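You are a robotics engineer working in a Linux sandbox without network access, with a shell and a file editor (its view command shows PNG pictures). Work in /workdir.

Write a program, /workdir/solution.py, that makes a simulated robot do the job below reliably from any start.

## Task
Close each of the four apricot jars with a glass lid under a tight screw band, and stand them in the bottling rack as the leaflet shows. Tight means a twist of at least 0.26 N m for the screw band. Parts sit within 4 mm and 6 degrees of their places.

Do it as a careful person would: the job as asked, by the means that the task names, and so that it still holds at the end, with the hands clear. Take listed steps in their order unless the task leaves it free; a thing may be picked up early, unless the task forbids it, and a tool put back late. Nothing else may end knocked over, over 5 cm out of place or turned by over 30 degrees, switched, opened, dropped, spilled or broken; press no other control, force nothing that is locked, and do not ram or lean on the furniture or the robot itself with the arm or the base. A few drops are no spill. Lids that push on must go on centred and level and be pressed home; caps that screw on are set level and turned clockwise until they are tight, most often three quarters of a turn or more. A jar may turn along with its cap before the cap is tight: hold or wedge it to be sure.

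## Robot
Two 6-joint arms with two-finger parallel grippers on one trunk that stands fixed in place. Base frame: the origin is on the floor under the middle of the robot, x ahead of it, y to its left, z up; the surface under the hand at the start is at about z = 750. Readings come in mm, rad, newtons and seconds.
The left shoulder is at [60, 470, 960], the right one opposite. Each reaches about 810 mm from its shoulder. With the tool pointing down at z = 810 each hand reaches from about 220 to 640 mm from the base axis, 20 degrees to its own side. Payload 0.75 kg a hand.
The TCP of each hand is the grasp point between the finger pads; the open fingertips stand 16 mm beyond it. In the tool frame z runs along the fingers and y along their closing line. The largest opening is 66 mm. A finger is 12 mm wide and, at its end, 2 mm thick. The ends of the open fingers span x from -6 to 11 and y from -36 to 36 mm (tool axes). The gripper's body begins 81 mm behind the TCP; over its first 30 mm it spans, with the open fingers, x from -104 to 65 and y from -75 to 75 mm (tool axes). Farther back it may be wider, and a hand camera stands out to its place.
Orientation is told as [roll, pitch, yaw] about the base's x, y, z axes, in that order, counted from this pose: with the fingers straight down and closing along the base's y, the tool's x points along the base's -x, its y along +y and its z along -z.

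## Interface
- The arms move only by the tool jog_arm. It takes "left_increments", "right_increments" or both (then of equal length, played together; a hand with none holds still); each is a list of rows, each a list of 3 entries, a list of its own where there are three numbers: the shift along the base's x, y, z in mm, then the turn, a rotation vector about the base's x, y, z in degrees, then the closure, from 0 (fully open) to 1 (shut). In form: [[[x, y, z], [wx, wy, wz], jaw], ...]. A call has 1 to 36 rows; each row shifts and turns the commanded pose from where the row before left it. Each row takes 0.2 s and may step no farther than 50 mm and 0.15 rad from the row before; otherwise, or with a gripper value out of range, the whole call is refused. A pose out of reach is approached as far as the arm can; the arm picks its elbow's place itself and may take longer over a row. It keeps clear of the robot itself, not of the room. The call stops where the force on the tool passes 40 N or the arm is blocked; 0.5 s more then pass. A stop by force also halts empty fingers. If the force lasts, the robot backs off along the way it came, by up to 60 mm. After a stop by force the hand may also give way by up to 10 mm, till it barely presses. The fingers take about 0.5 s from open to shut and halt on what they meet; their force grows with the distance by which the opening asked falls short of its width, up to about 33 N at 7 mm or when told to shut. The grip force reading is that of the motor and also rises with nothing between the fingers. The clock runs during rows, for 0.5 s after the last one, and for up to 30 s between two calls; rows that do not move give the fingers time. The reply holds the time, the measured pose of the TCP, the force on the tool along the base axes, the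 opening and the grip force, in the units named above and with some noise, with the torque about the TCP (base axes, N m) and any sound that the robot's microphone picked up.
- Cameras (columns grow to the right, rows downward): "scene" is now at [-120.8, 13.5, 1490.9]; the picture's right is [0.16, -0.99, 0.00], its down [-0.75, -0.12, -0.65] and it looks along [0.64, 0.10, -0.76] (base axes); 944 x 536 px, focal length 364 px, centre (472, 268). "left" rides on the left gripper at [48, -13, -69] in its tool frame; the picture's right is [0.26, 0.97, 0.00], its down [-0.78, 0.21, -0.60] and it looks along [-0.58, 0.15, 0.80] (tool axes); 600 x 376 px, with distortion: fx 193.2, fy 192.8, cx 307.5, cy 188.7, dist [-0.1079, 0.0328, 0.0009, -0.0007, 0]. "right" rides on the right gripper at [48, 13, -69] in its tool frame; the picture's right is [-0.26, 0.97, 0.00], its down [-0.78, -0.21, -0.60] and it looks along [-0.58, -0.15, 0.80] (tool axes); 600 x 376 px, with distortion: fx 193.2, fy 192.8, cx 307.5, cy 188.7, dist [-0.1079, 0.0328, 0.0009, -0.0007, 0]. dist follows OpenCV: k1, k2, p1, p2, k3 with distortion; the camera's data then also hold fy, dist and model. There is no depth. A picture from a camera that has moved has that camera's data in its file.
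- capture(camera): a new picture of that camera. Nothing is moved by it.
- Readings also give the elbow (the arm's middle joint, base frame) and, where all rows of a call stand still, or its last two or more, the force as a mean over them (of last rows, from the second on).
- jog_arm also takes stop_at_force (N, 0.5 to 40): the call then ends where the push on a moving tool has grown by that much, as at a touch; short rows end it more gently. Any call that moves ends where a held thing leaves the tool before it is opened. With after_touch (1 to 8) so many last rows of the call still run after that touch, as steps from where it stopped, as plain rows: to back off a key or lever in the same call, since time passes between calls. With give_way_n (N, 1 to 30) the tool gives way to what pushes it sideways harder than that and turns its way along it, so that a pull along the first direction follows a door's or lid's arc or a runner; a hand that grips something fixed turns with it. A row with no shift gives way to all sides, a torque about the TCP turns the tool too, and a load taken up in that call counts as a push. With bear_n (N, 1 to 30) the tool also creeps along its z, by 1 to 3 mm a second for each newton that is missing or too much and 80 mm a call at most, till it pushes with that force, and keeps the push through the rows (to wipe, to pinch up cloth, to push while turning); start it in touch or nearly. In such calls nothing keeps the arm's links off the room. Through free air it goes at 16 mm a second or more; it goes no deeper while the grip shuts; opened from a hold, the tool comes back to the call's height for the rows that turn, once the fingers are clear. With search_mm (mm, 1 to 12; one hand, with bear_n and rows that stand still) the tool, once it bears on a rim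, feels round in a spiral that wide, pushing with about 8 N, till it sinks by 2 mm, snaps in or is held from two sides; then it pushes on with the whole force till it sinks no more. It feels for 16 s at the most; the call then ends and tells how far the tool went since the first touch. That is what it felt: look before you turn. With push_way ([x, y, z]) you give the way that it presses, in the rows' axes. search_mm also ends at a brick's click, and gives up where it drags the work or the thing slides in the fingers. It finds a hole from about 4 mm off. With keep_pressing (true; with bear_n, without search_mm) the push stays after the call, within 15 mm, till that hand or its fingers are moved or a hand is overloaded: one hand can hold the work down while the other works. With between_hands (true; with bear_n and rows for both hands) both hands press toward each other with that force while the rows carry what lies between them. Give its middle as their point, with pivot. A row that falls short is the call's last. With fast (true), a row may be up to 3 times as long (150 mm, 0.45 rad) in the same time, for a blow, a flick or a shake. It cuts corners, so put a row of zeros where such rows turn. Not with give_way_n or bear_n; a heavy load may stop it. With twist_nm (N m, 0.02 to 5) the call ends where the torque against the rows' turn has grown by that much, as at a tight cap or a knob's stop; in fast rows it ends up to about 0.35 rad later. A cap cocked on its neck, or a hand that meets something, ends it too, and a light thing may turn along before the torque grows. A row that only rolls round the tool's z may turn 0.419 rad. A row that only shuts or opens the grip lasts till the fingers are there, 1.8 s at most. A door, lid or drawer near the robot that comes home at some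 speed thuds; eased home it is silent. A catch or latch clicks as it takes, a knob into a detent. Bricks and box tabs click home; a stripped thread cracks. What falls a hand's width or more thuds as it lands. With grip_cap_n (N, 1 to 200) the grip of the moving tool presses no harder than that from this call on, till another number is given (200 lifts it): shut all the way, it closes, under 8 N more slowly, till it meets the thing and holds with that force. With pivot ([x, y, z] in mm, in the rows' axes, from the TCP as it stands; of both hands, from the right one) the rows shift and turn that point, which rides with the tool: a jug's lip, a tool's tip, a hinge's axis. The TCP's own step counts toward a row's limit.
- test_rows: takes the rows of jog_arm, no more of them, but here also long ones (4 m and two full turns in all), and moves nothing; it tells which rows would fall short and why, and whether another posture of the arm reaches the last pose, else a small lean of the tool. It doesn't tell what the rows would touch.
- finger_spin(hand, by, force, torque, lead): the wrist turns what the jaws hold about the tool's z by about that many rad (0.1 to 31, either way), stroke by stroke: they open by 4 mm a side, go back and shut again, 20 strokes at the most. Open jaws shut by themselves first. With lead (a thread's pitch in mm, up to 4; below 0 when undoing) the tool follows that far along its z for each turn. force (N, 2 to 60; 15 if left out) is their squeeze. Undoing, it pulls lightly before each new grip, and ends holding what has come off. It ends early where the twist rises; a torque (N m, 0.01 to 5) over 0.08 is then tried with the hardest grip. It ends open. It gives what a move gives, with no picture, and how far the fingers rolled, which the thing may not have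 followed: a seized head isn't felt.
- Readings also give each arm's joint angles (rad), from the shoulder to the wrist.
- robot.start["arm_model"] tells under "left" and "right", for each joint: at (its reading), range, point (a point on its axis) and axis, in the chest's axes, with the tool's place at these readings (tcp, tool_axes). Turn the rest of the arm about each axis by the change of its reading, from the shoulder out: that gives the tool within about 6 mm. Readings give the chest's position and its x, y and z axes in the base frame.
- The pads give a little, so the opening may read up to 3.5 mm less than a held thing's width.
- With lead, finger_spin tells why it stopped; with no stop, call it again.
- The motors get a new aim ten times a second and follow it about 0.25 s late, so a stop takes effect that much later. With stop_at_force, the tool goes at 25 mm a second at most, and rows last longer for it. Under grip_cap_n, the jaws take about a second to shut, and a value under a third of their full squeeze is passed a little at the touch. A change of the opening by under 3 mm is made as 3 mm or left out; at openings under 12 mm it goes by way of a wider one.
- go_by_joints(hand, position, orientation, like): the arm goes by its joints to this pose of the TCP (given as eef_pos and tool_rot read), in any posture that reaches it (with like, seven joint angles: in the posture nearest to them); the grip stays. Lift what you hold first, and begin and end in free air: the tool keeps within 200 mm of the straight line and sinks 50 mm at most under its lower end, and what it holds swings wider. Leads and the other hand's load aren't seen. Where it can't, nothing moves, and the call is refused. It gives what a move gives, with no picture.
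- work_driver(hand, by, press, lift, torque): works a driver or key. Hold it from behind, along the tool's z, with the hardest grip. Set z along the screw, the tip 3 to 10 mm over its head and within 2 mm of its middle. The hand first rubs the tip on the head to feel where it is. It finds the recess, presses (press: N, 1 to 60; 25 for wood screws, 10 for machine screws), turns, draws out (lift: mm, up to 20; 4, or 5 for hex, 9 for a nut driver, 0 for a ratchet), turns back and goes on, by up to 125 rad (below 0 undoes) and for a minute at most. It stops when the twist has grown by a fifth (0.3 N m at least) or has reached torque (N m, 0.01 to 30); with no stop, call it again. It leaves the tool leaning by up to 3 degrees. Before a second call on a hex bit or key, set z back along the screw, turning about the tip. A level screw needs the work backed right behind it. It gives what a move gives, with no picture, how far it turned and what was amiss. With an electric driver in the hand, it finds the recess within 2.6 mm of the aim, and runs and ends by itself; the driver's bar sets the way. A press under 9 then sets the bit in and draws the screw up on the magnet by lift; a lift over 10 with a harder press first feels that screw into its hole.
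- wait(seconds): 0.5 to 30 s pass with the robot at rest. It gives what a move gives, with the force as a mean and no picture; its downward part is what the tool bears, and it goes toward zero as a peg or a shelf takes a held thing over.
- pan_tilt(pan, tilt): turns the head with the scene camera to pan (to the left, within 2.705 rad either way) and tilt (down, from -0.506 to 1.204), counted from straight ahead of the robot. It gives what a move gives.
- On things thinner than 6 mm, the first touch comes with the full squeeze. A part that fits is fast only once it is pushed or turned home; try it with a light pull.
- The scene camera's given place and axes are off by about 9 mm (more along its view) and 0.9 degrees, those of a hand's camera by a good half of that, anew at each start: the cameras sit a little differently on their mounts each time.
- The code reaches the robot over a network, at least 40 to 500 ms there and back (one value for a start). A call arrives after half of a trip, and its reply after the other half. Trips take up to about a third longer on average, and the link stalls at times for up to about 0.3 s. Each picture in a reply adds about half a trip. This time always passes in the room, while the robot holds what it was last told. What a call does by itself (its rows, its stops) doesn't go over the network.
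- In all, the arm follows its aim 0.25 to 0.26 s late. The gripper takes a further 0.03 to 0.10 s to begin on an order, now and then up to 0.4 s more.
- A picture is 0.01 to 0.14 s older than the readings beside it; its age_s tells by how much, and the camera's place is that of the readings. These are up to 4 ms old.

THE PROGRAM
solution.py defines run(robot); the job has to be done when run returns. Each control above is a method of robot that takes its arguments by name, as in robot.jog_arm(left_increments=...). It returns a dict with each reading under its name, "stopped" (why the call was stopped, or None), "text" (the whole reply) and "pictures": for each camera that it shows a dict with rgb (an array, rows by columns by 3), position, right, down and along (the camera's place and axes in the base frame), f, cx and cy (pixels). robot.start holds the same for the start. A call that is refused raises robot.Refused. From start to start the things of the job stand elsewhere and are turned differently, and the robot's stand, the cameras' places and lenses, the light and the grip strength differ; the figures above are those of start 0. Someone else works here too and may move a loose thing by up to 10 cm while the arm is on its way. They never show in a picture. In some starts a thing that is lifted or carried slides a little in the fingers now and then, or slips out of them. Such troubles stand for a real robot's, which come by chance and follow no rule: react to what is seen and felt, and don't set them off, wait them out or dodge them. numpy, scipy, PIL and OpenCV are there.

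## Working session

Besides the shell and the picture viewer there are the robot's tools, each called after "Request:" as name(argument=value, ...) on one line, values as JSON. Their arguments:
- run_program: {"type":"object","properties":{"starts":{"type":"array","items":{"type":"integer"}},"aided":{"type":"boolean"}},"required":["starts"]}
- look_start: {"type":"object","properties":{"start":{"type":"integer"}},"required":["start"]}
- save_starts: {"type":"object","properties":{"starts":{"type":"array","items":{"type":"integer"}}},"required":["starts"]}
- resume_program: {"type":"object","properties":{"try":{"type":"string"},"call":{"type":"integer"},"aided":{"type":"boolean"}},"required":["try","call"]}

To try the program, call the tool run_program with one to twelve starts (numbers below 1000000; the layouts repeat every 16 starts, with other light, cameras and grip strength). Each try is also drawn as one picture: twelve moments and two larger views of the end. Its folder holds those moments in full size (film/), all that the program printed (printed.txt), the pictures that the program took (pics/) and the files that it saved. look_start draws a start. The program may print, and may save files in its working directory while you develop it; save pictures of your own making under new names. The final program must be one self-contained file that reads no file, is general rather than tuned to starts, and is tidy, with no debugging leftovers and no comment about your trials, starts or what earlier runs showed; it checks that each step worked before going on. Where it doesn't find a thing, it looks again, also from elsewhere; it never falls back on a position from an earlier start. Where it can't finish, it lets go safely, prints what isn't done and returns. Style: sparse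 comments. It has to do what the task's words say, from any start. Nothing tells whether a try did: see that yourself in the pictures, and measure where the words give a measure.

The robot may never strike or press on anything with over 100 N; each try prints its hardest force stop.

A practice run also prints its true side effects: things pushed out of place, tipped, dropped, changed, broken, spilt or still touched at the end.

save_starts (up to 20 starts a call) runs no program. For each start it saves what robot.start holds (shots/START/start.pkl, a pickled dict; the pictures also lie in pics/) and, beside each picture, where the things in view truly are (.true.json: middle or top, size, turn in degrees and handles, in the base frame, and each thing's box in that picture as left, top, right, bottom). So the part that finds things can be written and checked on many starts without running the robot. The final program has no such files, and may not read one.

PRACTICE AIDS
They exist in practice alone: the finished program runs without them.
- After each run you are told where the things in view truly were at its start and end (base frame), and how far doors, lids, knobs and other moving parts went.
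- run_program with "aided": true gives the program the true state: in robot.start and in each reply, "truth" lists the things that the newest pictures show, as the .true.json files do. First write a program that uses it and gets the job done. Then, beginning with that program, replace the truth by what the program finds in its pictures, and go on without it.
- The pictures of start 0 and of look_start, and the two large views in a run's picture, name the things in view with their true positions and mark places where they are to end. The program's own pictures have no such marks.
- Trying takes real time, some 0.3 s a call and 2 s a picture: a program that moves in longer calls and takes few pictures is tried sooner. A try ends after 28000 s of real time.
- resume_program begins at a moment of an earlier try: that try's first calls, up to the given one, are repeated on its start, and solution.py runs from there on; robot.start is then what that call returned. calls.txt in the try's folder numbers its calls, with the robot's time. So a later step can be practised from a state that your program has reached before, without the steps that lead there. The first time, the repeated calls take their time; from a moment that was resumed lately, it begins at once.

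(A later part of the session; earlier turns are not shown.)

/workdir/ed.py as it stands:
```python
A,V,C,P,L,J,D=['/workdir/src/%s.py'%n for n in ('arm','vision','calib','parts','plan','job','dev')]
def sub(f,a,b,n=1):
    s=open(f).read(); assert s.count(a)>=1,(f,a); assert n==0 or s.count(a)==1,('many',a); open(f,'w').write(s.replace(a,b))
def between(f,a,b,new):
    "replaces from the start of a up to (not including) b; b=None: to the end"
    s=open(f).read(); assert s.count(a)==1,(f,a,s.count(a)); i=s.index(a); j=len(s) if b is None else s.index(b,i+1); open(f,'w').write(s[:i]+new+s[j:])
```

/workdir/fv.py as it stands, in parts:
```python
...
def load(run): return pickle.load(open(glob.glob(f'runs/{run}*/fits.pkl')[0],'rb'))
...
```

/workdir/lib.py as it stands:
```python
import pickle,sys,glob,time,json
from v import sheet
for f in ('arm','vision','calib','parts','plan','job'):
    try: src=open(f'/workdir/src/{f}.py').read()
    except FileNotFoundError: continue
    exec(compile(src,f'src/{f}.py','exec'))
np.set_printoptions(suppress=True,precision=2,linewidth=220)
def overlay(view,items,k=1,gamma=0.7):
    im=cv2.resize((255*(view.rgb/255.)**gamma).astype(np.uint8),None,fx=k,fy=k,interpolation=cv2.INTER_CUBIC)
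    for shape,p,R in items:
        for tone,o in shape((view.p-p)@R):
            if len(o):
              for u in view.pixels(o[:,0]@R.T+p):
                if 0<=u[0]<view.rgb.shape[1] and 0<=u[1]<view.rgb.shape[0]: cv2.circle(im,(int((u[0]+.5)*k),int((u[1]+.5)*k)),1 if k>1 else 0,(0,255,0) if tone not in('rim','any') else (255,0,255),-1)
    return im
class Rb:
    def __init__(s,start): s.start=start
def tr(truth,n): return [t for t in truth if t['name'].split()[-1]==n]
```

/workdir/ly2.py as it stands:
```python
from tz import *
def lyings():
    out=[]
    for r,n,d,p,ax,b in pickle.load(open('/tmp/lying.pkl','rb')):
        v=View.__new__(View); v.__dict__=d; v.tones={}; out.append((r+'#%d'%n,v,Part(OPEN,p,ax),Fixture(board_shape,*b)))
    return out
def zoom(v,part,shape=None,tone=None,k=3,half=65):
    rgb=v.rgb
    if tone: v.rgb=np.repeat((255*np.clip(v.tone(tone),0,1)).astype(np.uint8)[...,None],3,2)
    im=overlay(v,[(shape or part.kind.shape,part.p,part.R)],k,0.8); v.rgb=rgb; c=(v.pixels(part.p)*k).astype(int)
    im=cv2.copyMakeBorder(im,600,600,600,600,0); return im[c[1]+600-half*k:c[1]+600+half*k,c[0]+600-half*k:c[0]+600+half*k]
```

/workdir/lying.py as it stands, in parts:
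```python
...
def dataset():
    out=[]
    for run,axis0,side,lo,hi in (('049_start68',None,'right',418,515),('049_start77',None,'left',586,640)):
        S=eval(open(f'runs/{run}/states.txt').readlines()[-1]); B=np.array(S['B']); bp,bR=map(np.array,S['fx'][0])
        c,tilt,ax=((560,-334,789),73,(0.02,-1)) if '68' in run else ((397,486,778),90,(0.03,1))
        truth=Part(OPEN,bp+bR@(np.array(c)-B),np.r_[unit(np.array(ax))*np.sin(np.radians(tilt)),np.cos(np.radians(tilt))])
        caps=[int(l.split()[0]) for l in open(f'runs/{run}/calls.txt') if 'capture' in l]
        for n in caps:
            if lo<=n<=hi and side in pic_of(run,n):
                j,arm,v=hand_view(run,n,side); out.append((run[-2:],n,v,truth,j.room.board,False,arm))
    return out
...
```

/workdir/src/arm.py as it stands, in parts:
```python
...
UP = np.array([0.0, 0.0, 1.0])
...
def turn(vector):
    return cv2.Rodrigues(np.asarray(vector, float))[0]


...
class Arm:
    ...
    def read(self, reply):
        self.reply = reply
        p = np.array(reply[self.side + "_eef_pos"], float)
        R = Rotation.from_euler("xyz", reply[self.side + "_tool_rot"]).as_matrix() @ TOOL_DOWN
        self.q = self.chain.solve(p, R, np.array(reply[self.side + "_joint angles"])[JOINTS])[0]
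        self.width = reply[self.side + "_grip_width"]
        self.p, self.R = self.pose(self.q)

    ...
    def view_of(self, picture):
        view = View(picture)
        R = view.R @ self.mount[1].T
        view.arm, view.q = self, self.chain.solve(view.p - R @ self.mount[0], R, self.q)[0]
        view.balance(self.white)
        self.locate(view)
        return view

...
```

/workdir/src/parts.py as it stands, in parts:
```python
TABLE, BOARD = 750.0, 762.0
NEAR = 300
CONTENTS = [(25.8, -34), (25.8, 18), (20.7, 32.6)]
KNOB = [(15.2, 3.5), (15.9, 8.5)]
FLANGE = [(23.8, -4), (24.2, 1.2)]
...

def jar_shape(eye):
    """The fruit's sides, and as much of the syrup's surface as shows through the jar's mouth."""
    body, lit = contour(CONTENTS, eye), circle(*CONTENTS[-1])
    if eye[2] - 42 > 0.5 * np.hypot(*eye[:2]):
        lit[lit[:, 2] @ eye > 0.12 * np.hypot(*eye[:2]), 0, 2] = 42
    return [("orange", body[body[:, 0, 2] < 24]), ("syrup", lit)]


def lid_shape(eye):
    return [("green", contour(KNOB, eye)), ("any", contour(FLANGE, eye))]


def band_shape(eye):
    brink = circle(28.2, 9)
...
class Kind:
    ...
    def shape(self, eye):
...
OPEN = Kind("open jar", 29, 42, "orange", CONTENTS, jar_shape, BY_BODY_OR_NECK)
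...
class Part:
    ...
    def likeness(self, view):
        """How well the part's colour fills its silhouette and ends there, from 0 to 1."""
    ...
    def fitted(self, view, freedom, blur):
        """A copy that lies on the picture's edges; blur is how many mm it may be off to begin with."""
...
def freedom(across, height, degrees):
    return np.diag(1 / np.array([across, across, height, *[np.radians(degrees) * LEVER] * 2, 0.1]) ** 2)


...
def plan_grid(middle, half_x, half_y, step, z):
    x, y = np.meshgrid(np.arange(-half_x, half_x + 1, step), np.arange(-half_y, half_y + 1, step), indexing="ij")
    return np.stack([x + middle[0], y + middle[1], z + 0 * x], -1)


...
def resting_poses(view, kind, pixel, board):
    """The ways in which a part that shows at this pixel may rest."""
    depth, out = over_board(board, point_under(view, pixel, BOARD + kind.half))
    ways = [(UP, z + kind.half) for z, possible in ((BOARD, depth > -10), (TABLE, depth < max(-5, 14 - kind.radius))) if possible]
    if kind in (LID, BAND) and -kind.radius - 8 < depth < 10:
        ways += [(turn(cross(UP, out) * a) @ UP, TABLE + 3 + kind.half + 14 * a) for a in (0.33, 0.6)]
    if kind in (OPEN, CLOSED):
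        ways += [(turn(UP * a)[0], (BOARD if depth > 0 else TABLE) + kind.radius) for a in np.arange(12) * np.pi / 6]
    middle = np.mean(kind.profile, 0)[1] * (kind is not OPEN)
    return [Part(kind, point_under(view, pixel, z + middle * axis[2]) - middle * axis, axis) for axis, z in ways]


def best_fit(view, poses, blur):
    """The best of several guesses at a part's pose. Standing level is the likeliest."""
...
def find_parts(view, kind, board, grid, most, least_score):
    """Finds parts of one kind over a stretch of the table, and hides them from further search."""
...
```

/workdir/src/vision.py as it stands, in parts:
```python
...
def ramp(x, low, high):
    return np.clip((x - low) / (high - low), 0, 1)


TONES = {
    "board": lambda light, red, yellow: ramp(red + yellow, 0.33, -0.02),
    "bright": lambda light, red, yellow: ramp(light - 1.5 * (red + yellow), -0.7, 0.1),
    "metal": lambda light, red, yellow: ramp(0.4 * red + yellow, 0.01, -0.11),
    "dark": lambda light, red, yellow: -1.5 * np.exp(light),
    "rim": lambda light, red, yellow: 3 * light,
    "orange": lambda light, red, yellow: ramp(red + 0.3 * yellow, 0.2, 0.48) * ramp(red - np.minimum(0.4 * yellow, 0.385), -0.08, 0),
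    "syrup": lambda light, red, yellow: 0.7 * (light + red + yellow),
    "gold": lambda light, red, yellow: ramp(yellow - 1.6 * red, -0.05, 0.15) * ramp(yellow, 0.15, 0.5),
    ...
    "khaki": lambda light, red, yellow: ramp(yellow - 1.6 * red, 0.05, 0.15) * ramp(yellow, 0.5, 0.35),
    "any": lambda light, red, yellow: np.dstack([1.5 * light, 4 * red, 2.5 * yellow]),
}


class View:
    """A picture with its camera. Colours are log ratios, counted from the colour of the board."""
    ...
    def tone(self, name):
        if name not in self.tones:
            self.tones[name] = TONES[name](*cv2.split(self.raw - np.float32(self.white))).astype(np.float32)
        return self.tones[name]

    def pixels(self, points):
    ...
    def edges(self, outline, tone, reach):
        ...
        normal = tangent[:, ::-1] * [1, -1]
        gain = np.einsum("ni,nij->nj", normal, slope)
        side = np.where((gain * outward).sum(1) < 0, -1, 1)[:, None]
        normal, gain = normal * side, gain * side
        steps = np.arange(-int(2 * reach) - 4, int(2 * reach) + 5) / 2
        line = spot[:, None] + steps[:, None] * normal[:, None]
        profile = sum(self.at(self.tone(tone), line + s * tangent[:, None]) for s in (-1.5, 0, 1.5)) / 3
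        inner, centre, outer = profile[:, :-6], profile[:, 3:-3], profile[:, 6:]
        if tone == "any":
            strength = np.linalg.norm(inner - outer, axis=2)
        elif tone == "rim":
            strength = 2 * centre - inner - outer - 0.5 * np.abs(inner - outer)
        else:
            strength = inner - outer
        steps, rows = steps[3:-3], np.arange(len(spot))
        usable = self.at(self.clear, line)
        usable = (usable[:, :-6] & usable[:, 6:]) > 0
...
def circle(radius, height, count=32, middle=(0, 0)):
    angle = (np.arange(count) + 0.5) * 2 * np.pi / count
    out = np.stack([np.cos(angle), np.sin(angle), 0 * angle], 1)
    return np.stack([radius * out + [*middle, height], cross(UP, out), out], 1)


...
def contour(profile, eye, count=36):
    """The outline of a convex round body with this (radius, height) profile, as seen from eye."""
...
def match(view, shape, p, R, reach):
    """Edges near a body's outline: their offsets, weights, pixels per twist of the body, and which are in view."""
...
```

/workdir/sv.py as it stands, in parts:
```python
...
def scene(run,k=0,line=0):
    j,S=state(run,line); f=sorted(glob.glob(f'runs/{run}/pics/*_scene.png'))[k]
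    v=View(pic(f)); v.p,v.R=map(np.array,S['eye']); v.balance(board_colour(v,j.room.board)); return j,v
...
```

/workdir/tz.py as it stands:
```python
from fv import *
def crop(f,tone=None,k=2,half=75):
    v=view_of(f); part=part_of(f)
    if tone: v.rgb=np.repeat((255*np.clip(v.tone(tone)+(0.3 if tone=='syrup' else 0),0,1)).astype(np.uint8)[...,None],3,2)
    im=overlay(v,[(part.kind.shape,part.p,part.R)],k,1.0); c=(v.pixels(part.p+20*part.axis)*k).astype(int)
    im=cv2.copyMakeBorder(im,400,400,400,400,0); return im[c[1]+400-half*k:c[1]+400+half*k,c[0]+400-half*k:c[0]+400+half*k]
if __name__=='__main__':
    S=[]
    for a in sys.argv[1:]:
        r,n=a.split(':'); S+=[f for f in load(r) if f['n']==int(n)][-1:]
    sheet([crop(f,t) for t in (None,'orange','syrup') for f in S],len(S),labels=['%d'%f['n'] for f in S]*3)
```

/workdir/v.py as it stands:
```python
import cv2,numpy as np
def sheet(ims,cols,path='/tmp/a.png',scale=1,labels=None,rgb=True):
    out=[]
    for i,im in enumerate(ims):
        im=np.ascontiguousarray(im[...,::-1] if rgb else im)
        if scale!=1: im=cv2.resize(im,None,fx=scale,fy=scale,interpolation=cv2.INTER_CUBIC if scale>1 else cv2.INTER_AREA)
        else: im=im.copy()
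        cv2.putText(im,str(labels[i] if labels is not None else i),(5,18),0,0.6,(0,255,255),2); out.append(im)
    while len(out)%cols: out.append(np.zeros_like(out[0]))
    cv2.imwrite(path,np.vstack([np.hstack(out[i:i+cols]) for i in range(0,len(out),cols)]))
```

View /tmp/a.png

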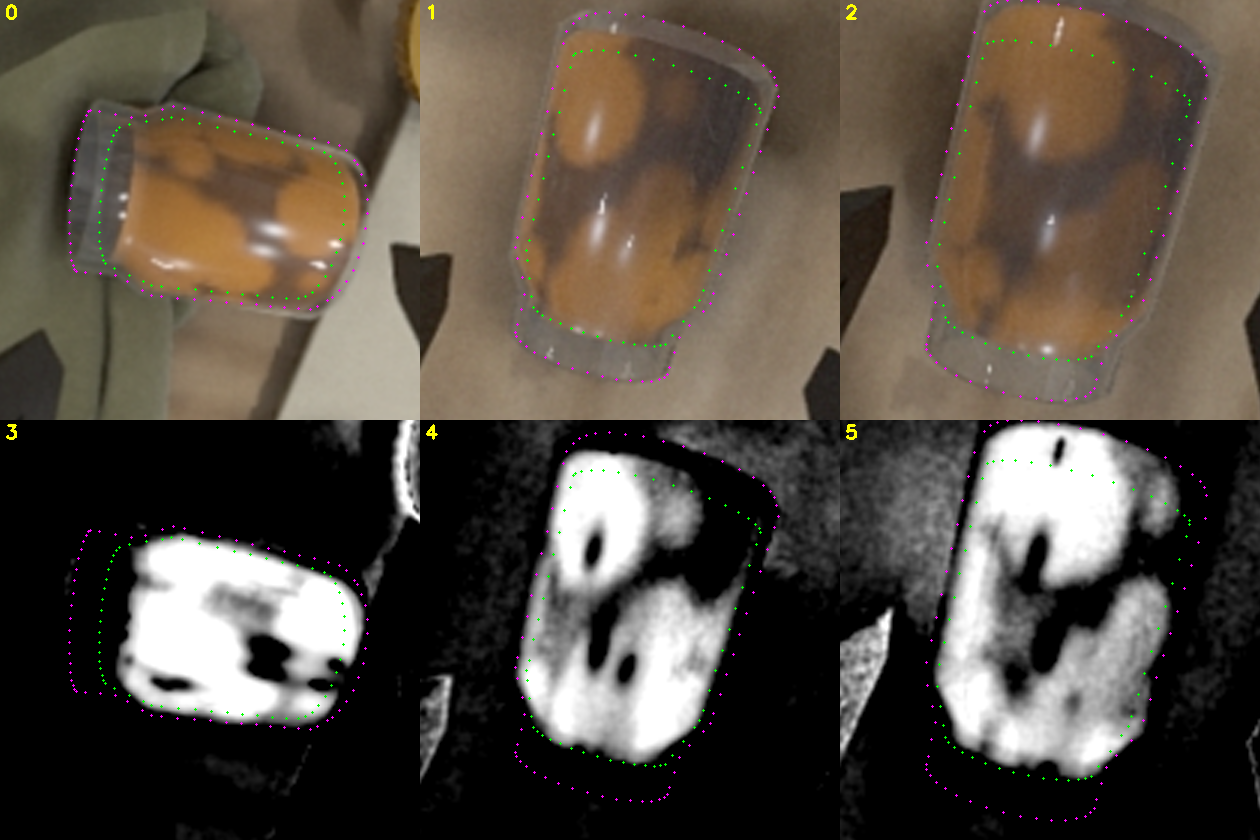

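```bash
cd /workdir; python3 - <<'E'
from ed import *
sub(P,'''KNOB = [''','''GLASS, NECK = [(27, -42), (29, -39), (29, 18), (24, 28)], [(23.5, 28), (23.5, 42)]
KNOB = [''')
between(P,'def jar_shape(eye):','def lid_shape','''def jar_shape(eye):
    """From the side: the glass and the ends of its filling. From above: the fruit's sides and the syrup in the mouth."""
    steep = (eye[2] - 42) / np.hypot(*eye[:2])
    if steep < 0.25 and np.linalg.norm(eye) < NEAR:
        glass, neck, filling = contour(GLASS, eye), contour(NECK, eye), contour([(27, -38.5), (27, 17), (21.5, 30.5)], eye)
        return [("any", np.vstack([glass[glass[:, 0, 2] < 28], neck[neck[:, 0, 2] > 28], filling[filling[:, 0, 2] > 30]]))]
    body, lit = contour(CONTENTS, eye), circle(*CONTENTS[-1])
    if steep > 0.5:
        lit[lit[:, 2] @ eye > 0.12 * np.hypot(*eye[:2]), 0, 2] = 42
    return [("orange", body[body[:, 0, 2] < 24]), ("syrup", lit)]


''')
sub(P,'''        ways += [(turn(UP * a)[0], (BOARD if depth > 0 else TABLE) + kind.radius) for a in np.arange(12) * np.pi / 6]
''','''        ground = BOARD if depth > 0 else TABLE
        ways += [(turn(UP * a) @ [np.cos(rise), 0, np.sin(rise)], ground + kind.radius + 36 * rise)
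                 for a in np.arange(12) * np.pi / 6 for rise in (0, 0.3)]
''')
E
cat > t.py <<'E'
from ly2 import *
L=lyings()
for name,v,t,b in L[::2]:
    t0=time.time(); px=v.pixels(t.p+[3,-2,0]); P=resting_poses(v,OPEN,px,b)
    fs=[best_fit(v,[p],8) for p in P]; fs=[best_fit(v,[f],2) for f in fs]
    right=max([f for f in fs if f.tilt>30 and f.axis@t.axis>0],key=lambda f:f.score); wrong=max([f for f in fs if f.tilt>30 and f.axis@t.axis<0.5],key=lambda f:f.score); up=max([f for f in fs if f.tilt<30],key=lambda f:f.score)
    bf=best_fit(v,P,8)
    print(name,'right %.2f'%right.score,(right.p-t.p).round(1),'T%.0f ang %.0f like %.2f'%(right.tilt,np.degrees(np.arccos(right.axis@t.axis)),right.likeness(v)),'wrong %.2f up %.2f'%(wrong.score,up.score),'| best_fit %.2f ang %.0f'%(bf.score,np.degrees(np.arccos(bf.axis@t.axis))),'d%.0f'%np.linalg.norm(v.p-t.p))
E
python3 t.py
```

```text
68#420 right 1.05 [  3.4  -0.7 -14.2] T84 ang 11 like 0.62 wrong 0.83 up 0.68 | best_fit 0.94 ang 4 d194
68#427 right 1.01 [  2.3  -0.5 -16.2] T83 ang 10 like 0.60 wrong 0.84 up 0.70 | best_fit 0.94 ang 4 d192
68#439 right 1.06 [  3.5  -0.8 -14.8] T83 ang 10 like 0.63 wrong 0.85 up 0.70 | best_fit 0.94 ang 5 d195
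68#445 right 1.02 [-0.1 -2.6 -2.5] T72 ang 5 like 0.65 wrong 0.93 up 0.84 | best_fit 1.03 ang 5 d174
68#451 right 0.94 [-0.  -2.9 -7.4] T71 ang 3 like 0.55 wrong 0.75 up 0.63 | best_fit 0.88 ang 3 d191
68#463 right 1.07 [-2.1 -1.1  3.4] T75 ang 4 like 0.63 wrong 0.86 up 0.83 | best_fit 1.04 ang 4 d180
68#469 right 1.16 [-0.2 -2.9 -2.1] T73 ang 5 like 0.68 wrong 0.86 up 0.85 | best_fit 1.15 ang 5 d182
68#481 right 1.15 [-0.2 -3.2 -1.4] T72 ang 5 like 0.66 wrong 0.87 up 0.85 | best_fit 1.16 ang 5 d168
68#487 right 0.87 [-2.8  1.8  1.6] T60 ang 14 like 0.60 wrong 0.72 up 0.61 | best_fit 0.80 ang 11 d191
68#499 right 0.91 [-1.2 -2.9 -6.7] T94 ang 21 like 0.55 wrong 0.78 up 0.77 | best_fit 0.89 ang 4 d196
68#505 right 0.96 [ 1.3 -3.2 -5.9] T70 ang 5 like 0.59 wrong 0.80 up 0.64 | best_fit 0.93 ang 5 d172
68#511 right 1.08 [-0.8 -1.5  0.2] T79 ang 6 like 0.66 wrong 0.77 up 0.81 | best_fit 1.02 ang 6 d174
77#588 right 0.71 [ 0.2 -1.  -0. ] T90 ang 2 like 0.47 wrong 0.72 up 0.59 | best_fit 0.70 ang 2 d169
77#606 right 0.76 [ 0.1  1.2 -5.7] T91 ang 2 like 0.40 wrong 0.61 up 0.47 | best_fit 0.74 ang 2 d171
77#624 right 0.85 [ 2.3  2.  -5.7] T88 ang 2 like 0.44 wrong 0.69 up 0.56 | best_fit 0.77 ang 3 d170
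77#635 right 0.74 [ 0.4  1.3 -4.8] T93 ang 3 like 0.39 wrong 0.68 up 0.38 | best_fit 0.73 ang 2 d146
```

```bash
cd /workdir; python3 - <<'E'
from ed import *
sub(V,'''    "syrup":''','''    "filling": lambda light, red, yellow: np.maximum(TONES["orange"](light, red, yellow),
                                                     ramp(red - 0.7 * yellow, 0.1, 0.2) * ramp(red, 0.05, 0.12)),
    "syrup":''')
E
cat > t.py <<'E'
from ly2 import *
L=lyings(); ims=[]
F={f['n']:f for f in load('049_start68')}
V=[L[0][1],L[-7][1],view_of(F[529]),view_of(F[574]),view_of([f for f in load('049_start75') if f['n']==82][0]),scene('049_start77',2,1)[1]]
for v in V:
    a=np.repeat((255*v.tone('filling')).astype(np.uint8)[...,None],3,2); a[...,2]=255*v.tone('orange'); a[v.clear==0]=(0,0,90)
    ims.append(a[60:436,150:750] if a.shape[0]>400 else a)
sheet(ims,2)
E
python3 t.py
```

```text
Traceback (most recent call last):
  File "/workdir/t.py", line 4, in <module>
    V=[L[0][1],L[-7][1],view_of(F[529]),view_of(F[574]),view_of([f for f in load('049_start75') if f['n']==82][0]),scene('049_start77',2,1)[1]]
                                                                                                                   ^^^^^
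NameError: name 'scene' is not defined
```

View /tmp/a.png

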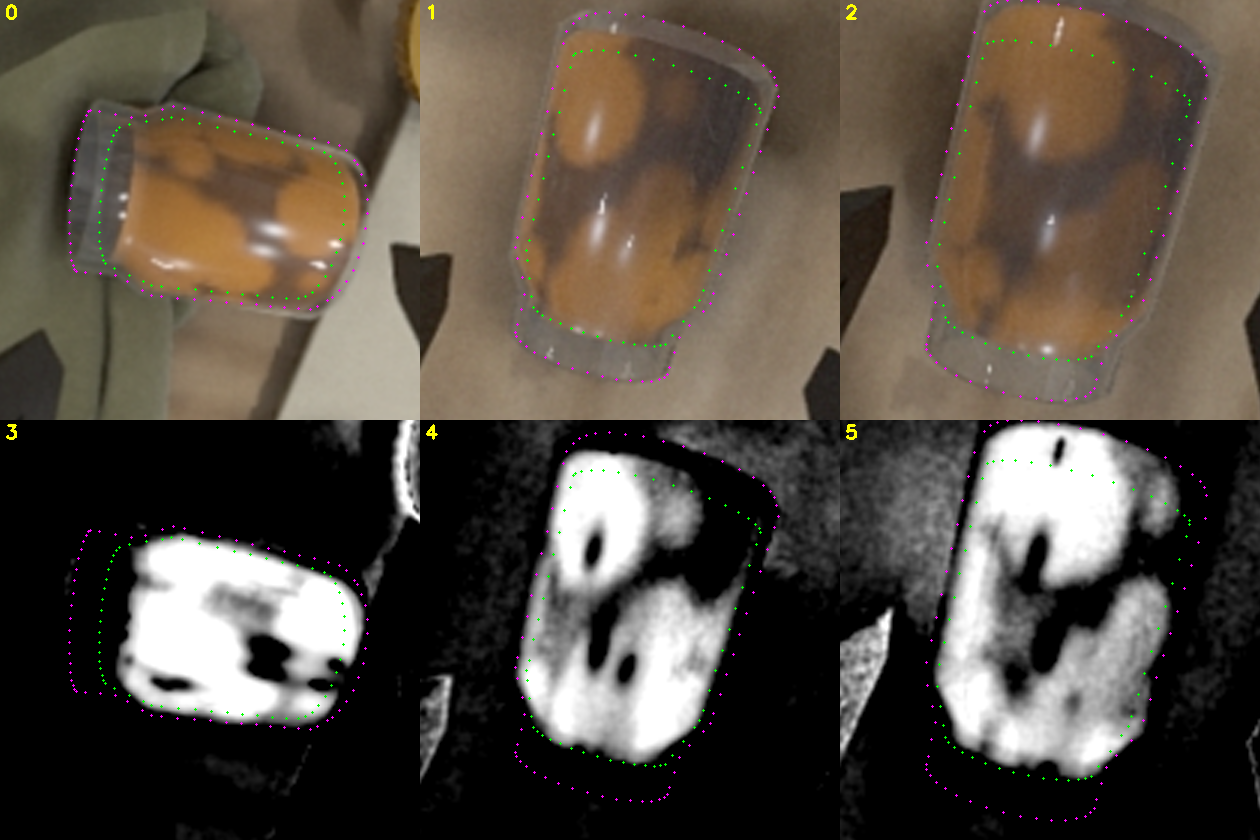

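```bash
cd /workdir; sed -i 's/^from tz import \*/from tz import *\nfrom rv import */' ly2.py; rm /tmp/a.png; python3 t.py
```

```text
(no output)
```

View /tmp/a.png

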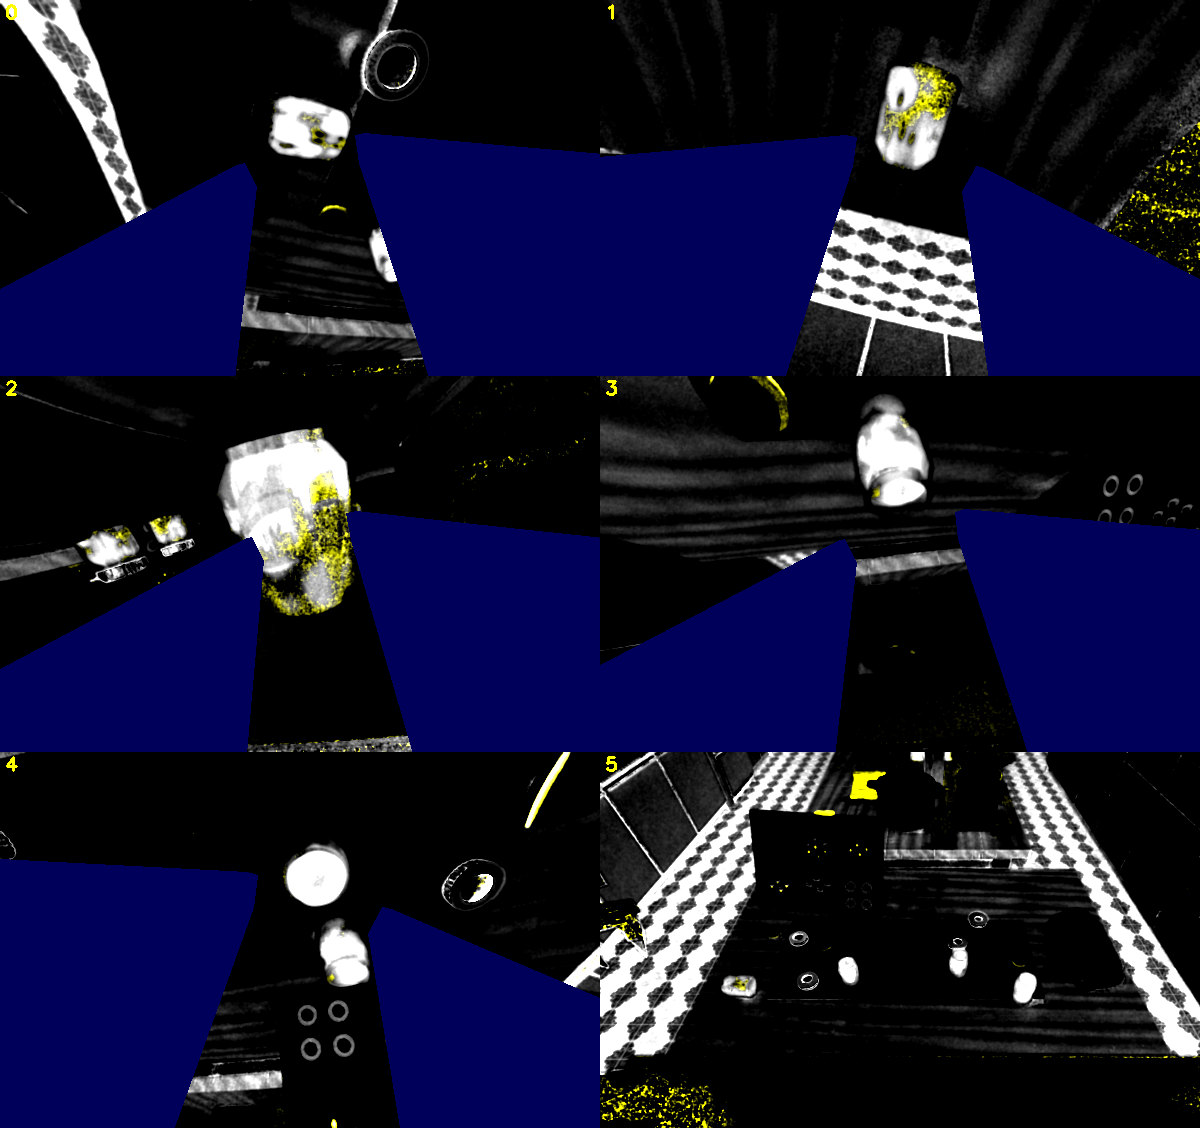

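```bash
cd /workdir; cat > t.py <<'E'
from ly2 import *
import lib
L=lyings(); L=L[:24:3]+L[24:]
FILL=[(27,-38.5),(27,17),(21.5,30.5)]
def mk(var):
    def shape(eye):
        steep = (eye[2] - 42) / np.hypot(*eye[:2])
        if steep>=.25: return jar_shape(eye)
        glass, neck, filling = contour(GLASS, eye), contour(NECK, eye), contour(FILL, eye)
        g=np.vstack([glass[glass[:, 0, 2] < 28], neck[neck[:, 0, 2] > 28]])
        if var==1: return jar_shape(eye)
        if var==2: return [('any',g),('filling',filling)]
        if var==3: return [('glass',g),('filling',filling)]
        if var==4: return [('glass',g),('any',filling[filling[:,0,2]>30])]
    return shape
_e=View.edges
def edges(s,o,tone,reach):
    if tone!='glass': return _e(s,o,tone,reach)
    a=s.tone('any'); s.tones['any']=a*2; r=_e(s,o,'any',reach); s.tones['any']=a; return r
View.edges=edges
OPEN.tone='filling'
for var in (1,2,3,4):
    OPEN.outline=mk(var); R=[]
    for name,v,t,b in L:
        px=v.pixels(t.p+[3,-2,0]); P=[p for p in resting_poses(v,OPEN,px,b) if abs(p.axis[1])>.8 or p.tilt<1]
        fs=[best_fit(v,[best_fit(v,[p],8)],2) for p in P]
        right=max([f for f in fs if f.tilt>30 and f.axis@t.axis>0],key=lambda f:f.score); wrong=max([f for f in fs if f.tilt>30 and f.axis@t.axis<0.5],key=lambda f:f.score); up=max([f for f in fs if f.tilt<30],key=lambda f:f.score)
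        R.append((right.score,right.score-wrong.score,right.score-up.score,np.degrees(np.arccos(right.axis@t.axis)),abs(right.p[2]-t.p[2])))
    R=np.array(R); print(var); print(R.T.round(2))
E
python3 t.py
```

```text
1
[[ 1.07  1.11  1.04  0.98  1.17  1.13  0.93  1.01  0.83  0.82  0.86  0.92  0.92  0.85  0.87]
 [ 0.23  0.22  0.1   0.08  0.29  0.27  0.13  0.17 -0.06 -0.06  0.14  0.13  0.13 -0.01  0.01]
 [ 0.37  0.31  0.18  0.27  0.32  0.31  0.15  0.4   0.17  0.15  0.31  0.24  0.33  0.22  0.37]
 [10.83  5.06  4.75  5.06  4.65  4.53 21.44  5.27  1.75  2.32  2.16  4.08  2.18  4.51  3.26]
 [14.23  1.99  2.52  3.06  2.11  1.77  6.66  5.17  0.    0.17  5.66  7.89  5.68  0.22  4.76]]
2
[[ 0.97  1.05  1.02  1.06  1.07  1.    0.86  0.88  0.83  0.82  0.87  0.91  0.84  0.86  0.86]
 [ 0.18  0.17  0.15  0.21  0.2   0.2   0.09  0.15  0.03 -0.    0.1   0.07  0.15  0.02 -0.02]
 [ 0.27  0.25  0.17  0.35  0.22  0.17  0.07  0.26  0.17  0.15  0.32  0.22  0.25  0.23  0.37]
 [ 6.9   4.04  6.69  9.81  5.71  4.21  8.48  7.91  5.01  6.27  2.21  6.9   1.63  2.07  5.66]
 [ 5.92  1.49  3.2   5.91  1.42  1.55  1.87  7.64  2.25  3.13  0.72  4.02  1.03  3.1   2.21]]
3
[[ 0.98  1.07  1.03  1.04  1.08  0.99  0.86  0.89  0.84  0.85  0.89  0.94  0.89  0.91  0.87]
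 [ 0.17  0.14  0.14  0.19  0.21  0.19  0.08  0.15  0.09  0.1   0.15  0.14  0.13  0.04  0.1 ]
 [ 0.28  0.27  0.17  0.33  0.23  0.17  0.07  0.27  0.18  0.18  0.34  0.25  0.29  0.28  0.37]
 [10.84  4.22  7.13  8.22  5.83  4.4   8.46  7.96  4.6   6.28  2.07  6.73  1.65 15.94  2.25]
 [14.54  1.37  3.25  5.49  1.53  1.74  1.87  7.68  2.26  3.13  0.78  3.98  1.16  0.98  5.42]]
4
[[ 1.09  1.11  1.07  1.    1.18  1.14  0.97  1.02  0.85  0.85  0.92  0.95  0.95  0.89  0.88]
 [ 0.24  0.21  0.12  0.1   0.26  0.27  0.16  0.17  0.06  0.07  0.13  0.16  0.15  0.05  0.18]
 [ 0.39  0.31  0.21  0.29  0.33  0.32  0.18  0.41  0.19  0.19  0.36  0.27  0.36  0.26  0.39]
 [10.6   5.08  4.73  5.08  4.64  4.49 21.26  6.7   1.66  2.32  1.94  4.32  1.85  1.73  2.88]
 [14.06  1.87  2.35  3.04  2.1   1.77  6.81  7.81  0.01  0.16  5.78  7.67  5.92  6.17  4.65]]
```

```bash
cd /workdir; cat > t.py <<'E'
from ly2 import *
L=lyings(); L=L[:24:4]+L[24:]
TONES['glass']=lambda light,red,yellow: np.dstack([W[0]*light,W[1]*red,W[2]*yellow]); W=[3,8,5]
_e=View.edges
def edges(s,o,tone,reach):
    if tone!='glass': return _e(s,o,tone,reach)
    a=s.tone('any'); s.tones['any']=s.tone('glass'); r=_e(s,o,'any',reach); s.tones['any']=a; return r
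View.edges=edges
def mk(P):
    rb,zb,r,z1,z2,rn,top,rf,zf=P
    def shape(eye):
        glass, neck, filling = contour([(rb,-42),(r,zb),(r,z1),(rn+.5,z2)], eye), contour([(rn,z2),(rn,top)], eye), contour([(27,-38.5),(27,17),(rf,zf)], eye)
        return [('glass',np.vstack([glass[glass[:, 0, 2] < z2], neck[neck[:, 0, 2] > z2]])),('any',filling[filling[:,0,2]>=zf])]
    return shape
def share(v,p):
    o,w,_,seen=match(v,p.kind.shape,p.p,p.R,2.2); return (w*np.exp(-.5*o**2)).sum()/(seen.sum()+8)
P=np.array([27,-39,29,18,28,23.5,42,21.5,30.5]); OPEN.outline=mk(P)
fits=[best_fit(v,[best_fit(v,[t],6)],2) for n,v,t,b in L]
def total(P):
    OPEN.outline=mk(P); return np.mean([share(v,f.fitted(v,freedom(5,3,6),1)) for (n,v,t,b),f in zip(L,fits)])
best=total(P); print(best)
for step in (1.5,1,.5):
    for i in range(len(P)):
        for s in (step,-step):
            while True:
                Q=P.copy(); Q[i]+=s; q=total(Q)
                if q>best+.001: P,best=Q,q
                else: break
    print(P,best); OPEN.outline=mk(P); fits=[f.fitted(v,freedom(5,3,6),1) for (n,v,t,b),f in zip(L,fits)]
print(np.array([f.p-l[2].p for f,l in zip(fits,L)]).T.round(1))
sheet([zoom(L[i][1],fits[i],None,None,3,70) for i in (0,2,5,6,9,12)],3)
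E
python3 t.py
```

```text
0.6022190892246928
[ 28.5 -39.   29.   15.   25.   22.   42.   21.5  30.5] 0.6409153370922902
[ 29.5 -40.   28.   15.   25.   22.   42.   20.5  30.5] 0.6615933119176857
[ 27.5 -40.   28.   15.   24.5  22.   41.5  21.   30.5] 0.7068280184532126
[[ 0.4  0.3 -0.4 -1.7 -0.4  0.1  0.3  0.1  2.2  0.2  0.7 -1.5 -1.2]
 [-4.1 -4.3 -3.7 -4.4 -3.  -4.1  0.2  0.4  2.3  3.2  1.   2.9  2.7]
 [-7.3 -7.3 -7.1 -6.2 -8.  -5.5  2.5  2.3 -5.9 -5.9 -5.  -5.8 -4.3]]
```

View /tmp/a.png

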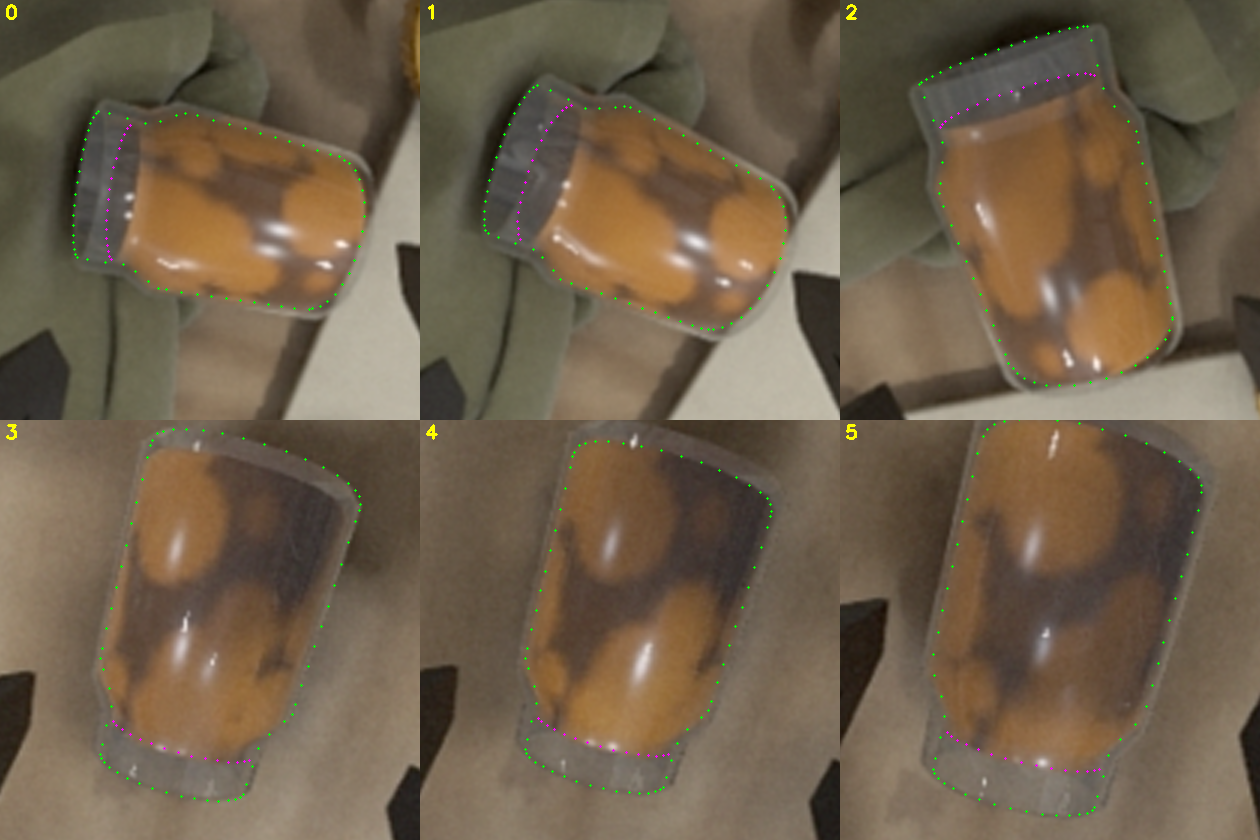

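```bash
cd /workdir; python3 - <<'E'
s=open('t.py').read()
i=s.index('def mk(P)'); j=s.index('def share')
s=s[:i]+'''def mk(P):
    rb,z0,zb,r,z1,z2,rs,rn,top,zf=P
    def shape(eye):
        body, neck, level = contour([(rb,z0),(r,zb),(r,z1),(rs,z2)], eye), contour([(rn,29),(rn,top)], eye), circle(21.5,zf)
        return [('any',np.vstack([body[body[:, 0, 2] < z2], level[level[:,2]@eye>0.4*np.hypot(*eye[:2])]])),('glass', neck[neck[:, 0, 2] > 29])]
    return shape
'''+s[j:]
s=s.replace('[27,-39,29,18,28,23.5,42,21.5,30.5]','[25.5,-38.5,-36,27,16,26,21.5,23.5,42,30.5]').replace('freedom(5,3,6)','freedom(5,.02,4)').replace('best_fit(v,[best_fit(v,[t],6)],2)','t.fitted(v,freedom(5,.02,2),5)')
open('t.py','w').write(s)
E
python3 t.py
```

```text
0.6683487539742121
[ 25.5 -38.5 -34.5  27.   16.   26.   21.5  25.   40.5  32. ] 0.7203591089250737
[ 26.5 -38.5 -34.5  27.   17.   26.   21.5  25.   41.5  32. ] 0.7705288632612326
[ 26.  -38.5 -34.5  27.   17.   26.   21.5  25.   41.5  32. ] 0.7844138983527272
[[-2.1 -2.2 -2.3 -2.1 -2.1 -1.6  1.4  1.4  1.8  0.9  2.2  0.3  0.3]
 [-2.4 -2.7 -2.4 -2.  -1.8 -2.4 -0.4 -0.5 -0.4 -0.4 -0.4 -0.4 -0.4]
 [-0.  -0.  -0.   0.  -0.   0.  -0.  -0.  -0.  -0.  -0.  -0.   0. ]]
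```

View /tmp/a.png

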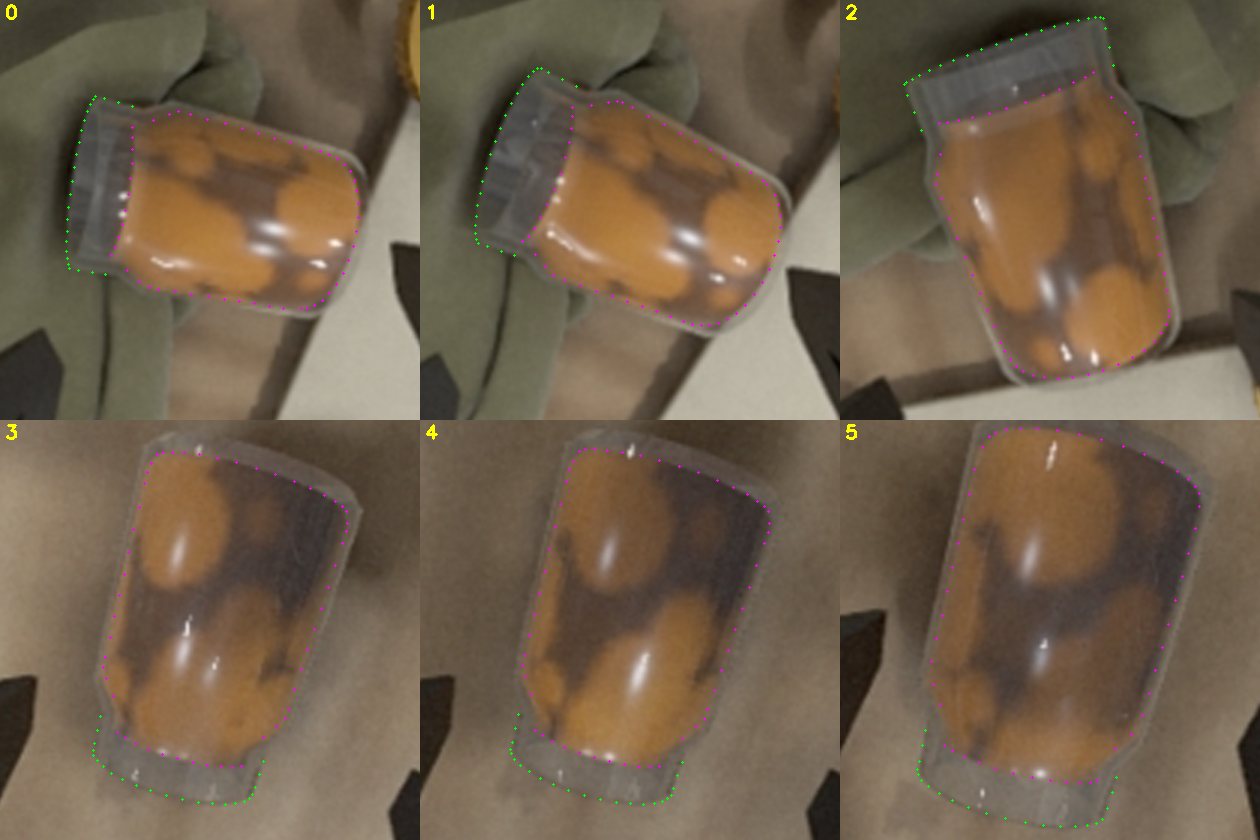

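```bash
cd /workdir; python3 - <<'E'
from ed import *
between(V,'    "filling":','    "syrup":','')
sub(V,'''2.5 * yellow]),
''','''2.5 * yellow]),
    "faint": lambda light, red, yellow: np.dstack([3 * light, 8 * red, 5 * yellow]),
''')
sub(V,'if tone == "any":','if profile.ndim == 3:')
sub(P,'GLASS, NECK = [(27, -42), (29, -39), (29, 18), (24, 28)], [(23.5, 28), (23.5, 42)]\n','FILLING = [(26, -38.5), (27, -34.5), (27, 17), (21.5, 26)]\nNECK = [(25, 29), (25, 41.5)]\n')
between(P,'    """From the side: the glass','    body, lit = contour(CONTENTS','''    """From the side: the filling and the bare neck. From above: the fruit's sides and the syrup in the mouth."""
    steep = (eye[2] - 42) / np.hypot(*eye[:2])
    if steep < 0.25 and np.linalg.norm(eye) < NEAR:
        body, neck, level = contour(FILLING, eye), contour(NECK, eye), circle(21.5, 32)
        level = level[level[:, 2] @ eye > 0.4 * np.hypot(*eye[:2])]
        return [("any", body[body[:, 0, 2] < 26]), ("any", level), ("faint", neck[neck[:, 0, 2] > 29])]
''')
E
cat > t.py <<'E'
from ly2 import *
L=lyings(); R=[]
for name,v,t,b in L:
    px=v.pixels(t.p+[3,-2,0]); A=resting_poses(v,OPEN,px,b); P=[p for p in A if abs(p.axis[1])>.8 or p.tilt<1]
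    fs=[best_fit(v,[best_fit(v,[p],8)],2) for p in P]
    right=max([f for f in fs if f.tilt>30 and f.axis@t.axis>0],key=lambda f:f.score); wrong=max([f for f in fs if f.tilt>30 and f.axis@t.axis<0.5],key=lambda f:f.score); up=max([f for f in fs if f.tilt<30],key=lambda f:f.score)
    g=find_parts(v,OPEN,b,plan_grid(t.p+[10,10,0],111,111,3,TABLE),1,.3)[0]
    R.append((right.score,right.score-wrong.score,right.score-up.score,np.degrees(np.arccos(right.axis@t.axis)),right.p[2]-t.p[2],g.score,np.degrees(np.arccos(g.axis@t.axis)),np.linalg.norm(g.p-t.p)))
R=np.array(R); np.set_printoptions(linewidth=250)
for r,k in zip(R.T,(100,100,100,1,1,100,1,1)): print((r*k).round().astype(int))
E
python3 t.py
```

```text
Traceback (most recent call last):
  File "/workdir/t.py", line 7, in <module>
    g=find_parts(v,OPEN,b,plan_grid(t.p+[10,10,0],111,111,3,TABLE),1,.3)[0]
      ~~~~~~~~~~~~~~~~~~~~~~~~~~~~~~~~~~~~~~~~~~~~~~~~~~~~~~~~~~~~~~~~~~^^^
IndexError: list index out of range
```

```bash
cd /workdir; sed -i 's/    g=find_parts(v,OPEN,b,plan_grid(t.p+\[10,10,0\],111,111,3,TABLE),1,.3)\[0\]/    g=(find_parts(v,OPEN,b,plan_grid(t.p+[10,10,0],111,111,3,TABLE),1,.3)+[Part(OPEN,t.p+99)])[0]/' t.py; python3 t.py; python3 -c "
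S=eval(open('runs/049_start77/states.txt').readline()); print(S['span'])"
```

```text
[122 113 123 117 121 117 122 119 118 121 112 117 131 119 127 116  87 128 121 124 123 120 124 109 105 103 105 105 104 109  99]
[35 38 35 28 32 36 34 46 36 32 22 22 48 37 44 37  9 41 34 36 32 38 40 32 31 22 41 33 34 22 31]
[54 33 53 41 51 36 37 41 55 52 29 29 46 57 42 36 27 56 44 55 59 61 43 32 45 43 57 37 48 50 61]
[ 5  6  4  5  5  6  4  5  4  5  6  6  5  4  5  5 14  4  5  4  5  5  5  5  2  2  2  2  3  2  2]
[-1  8  0  2 -1  8  1  1 -1  0  9  9  1 -1  0  2  2 -1 -1  0  1  0  2  3 -1 -1  0 -1  0 -1  0]
[121 109 122 111 121 112 122 119 118 121 109 108 130 120 117 114  87 128 119 124 123 119 120 105  36   0  47 105  45  33  31]
[  4   6   4   6   4   6   4   4   4   4   6   6   5   4   5   5 168   4   4   4   5   5   5   5  28  90  92   2  92   3  90]
[  3   8   3   8   3   8   3   3   3   3   9   9   3   3   3   3   8   4   3   3   3   3   3   4 135 171 134   1 126 133 128]
[-630.0, 565.0]
```

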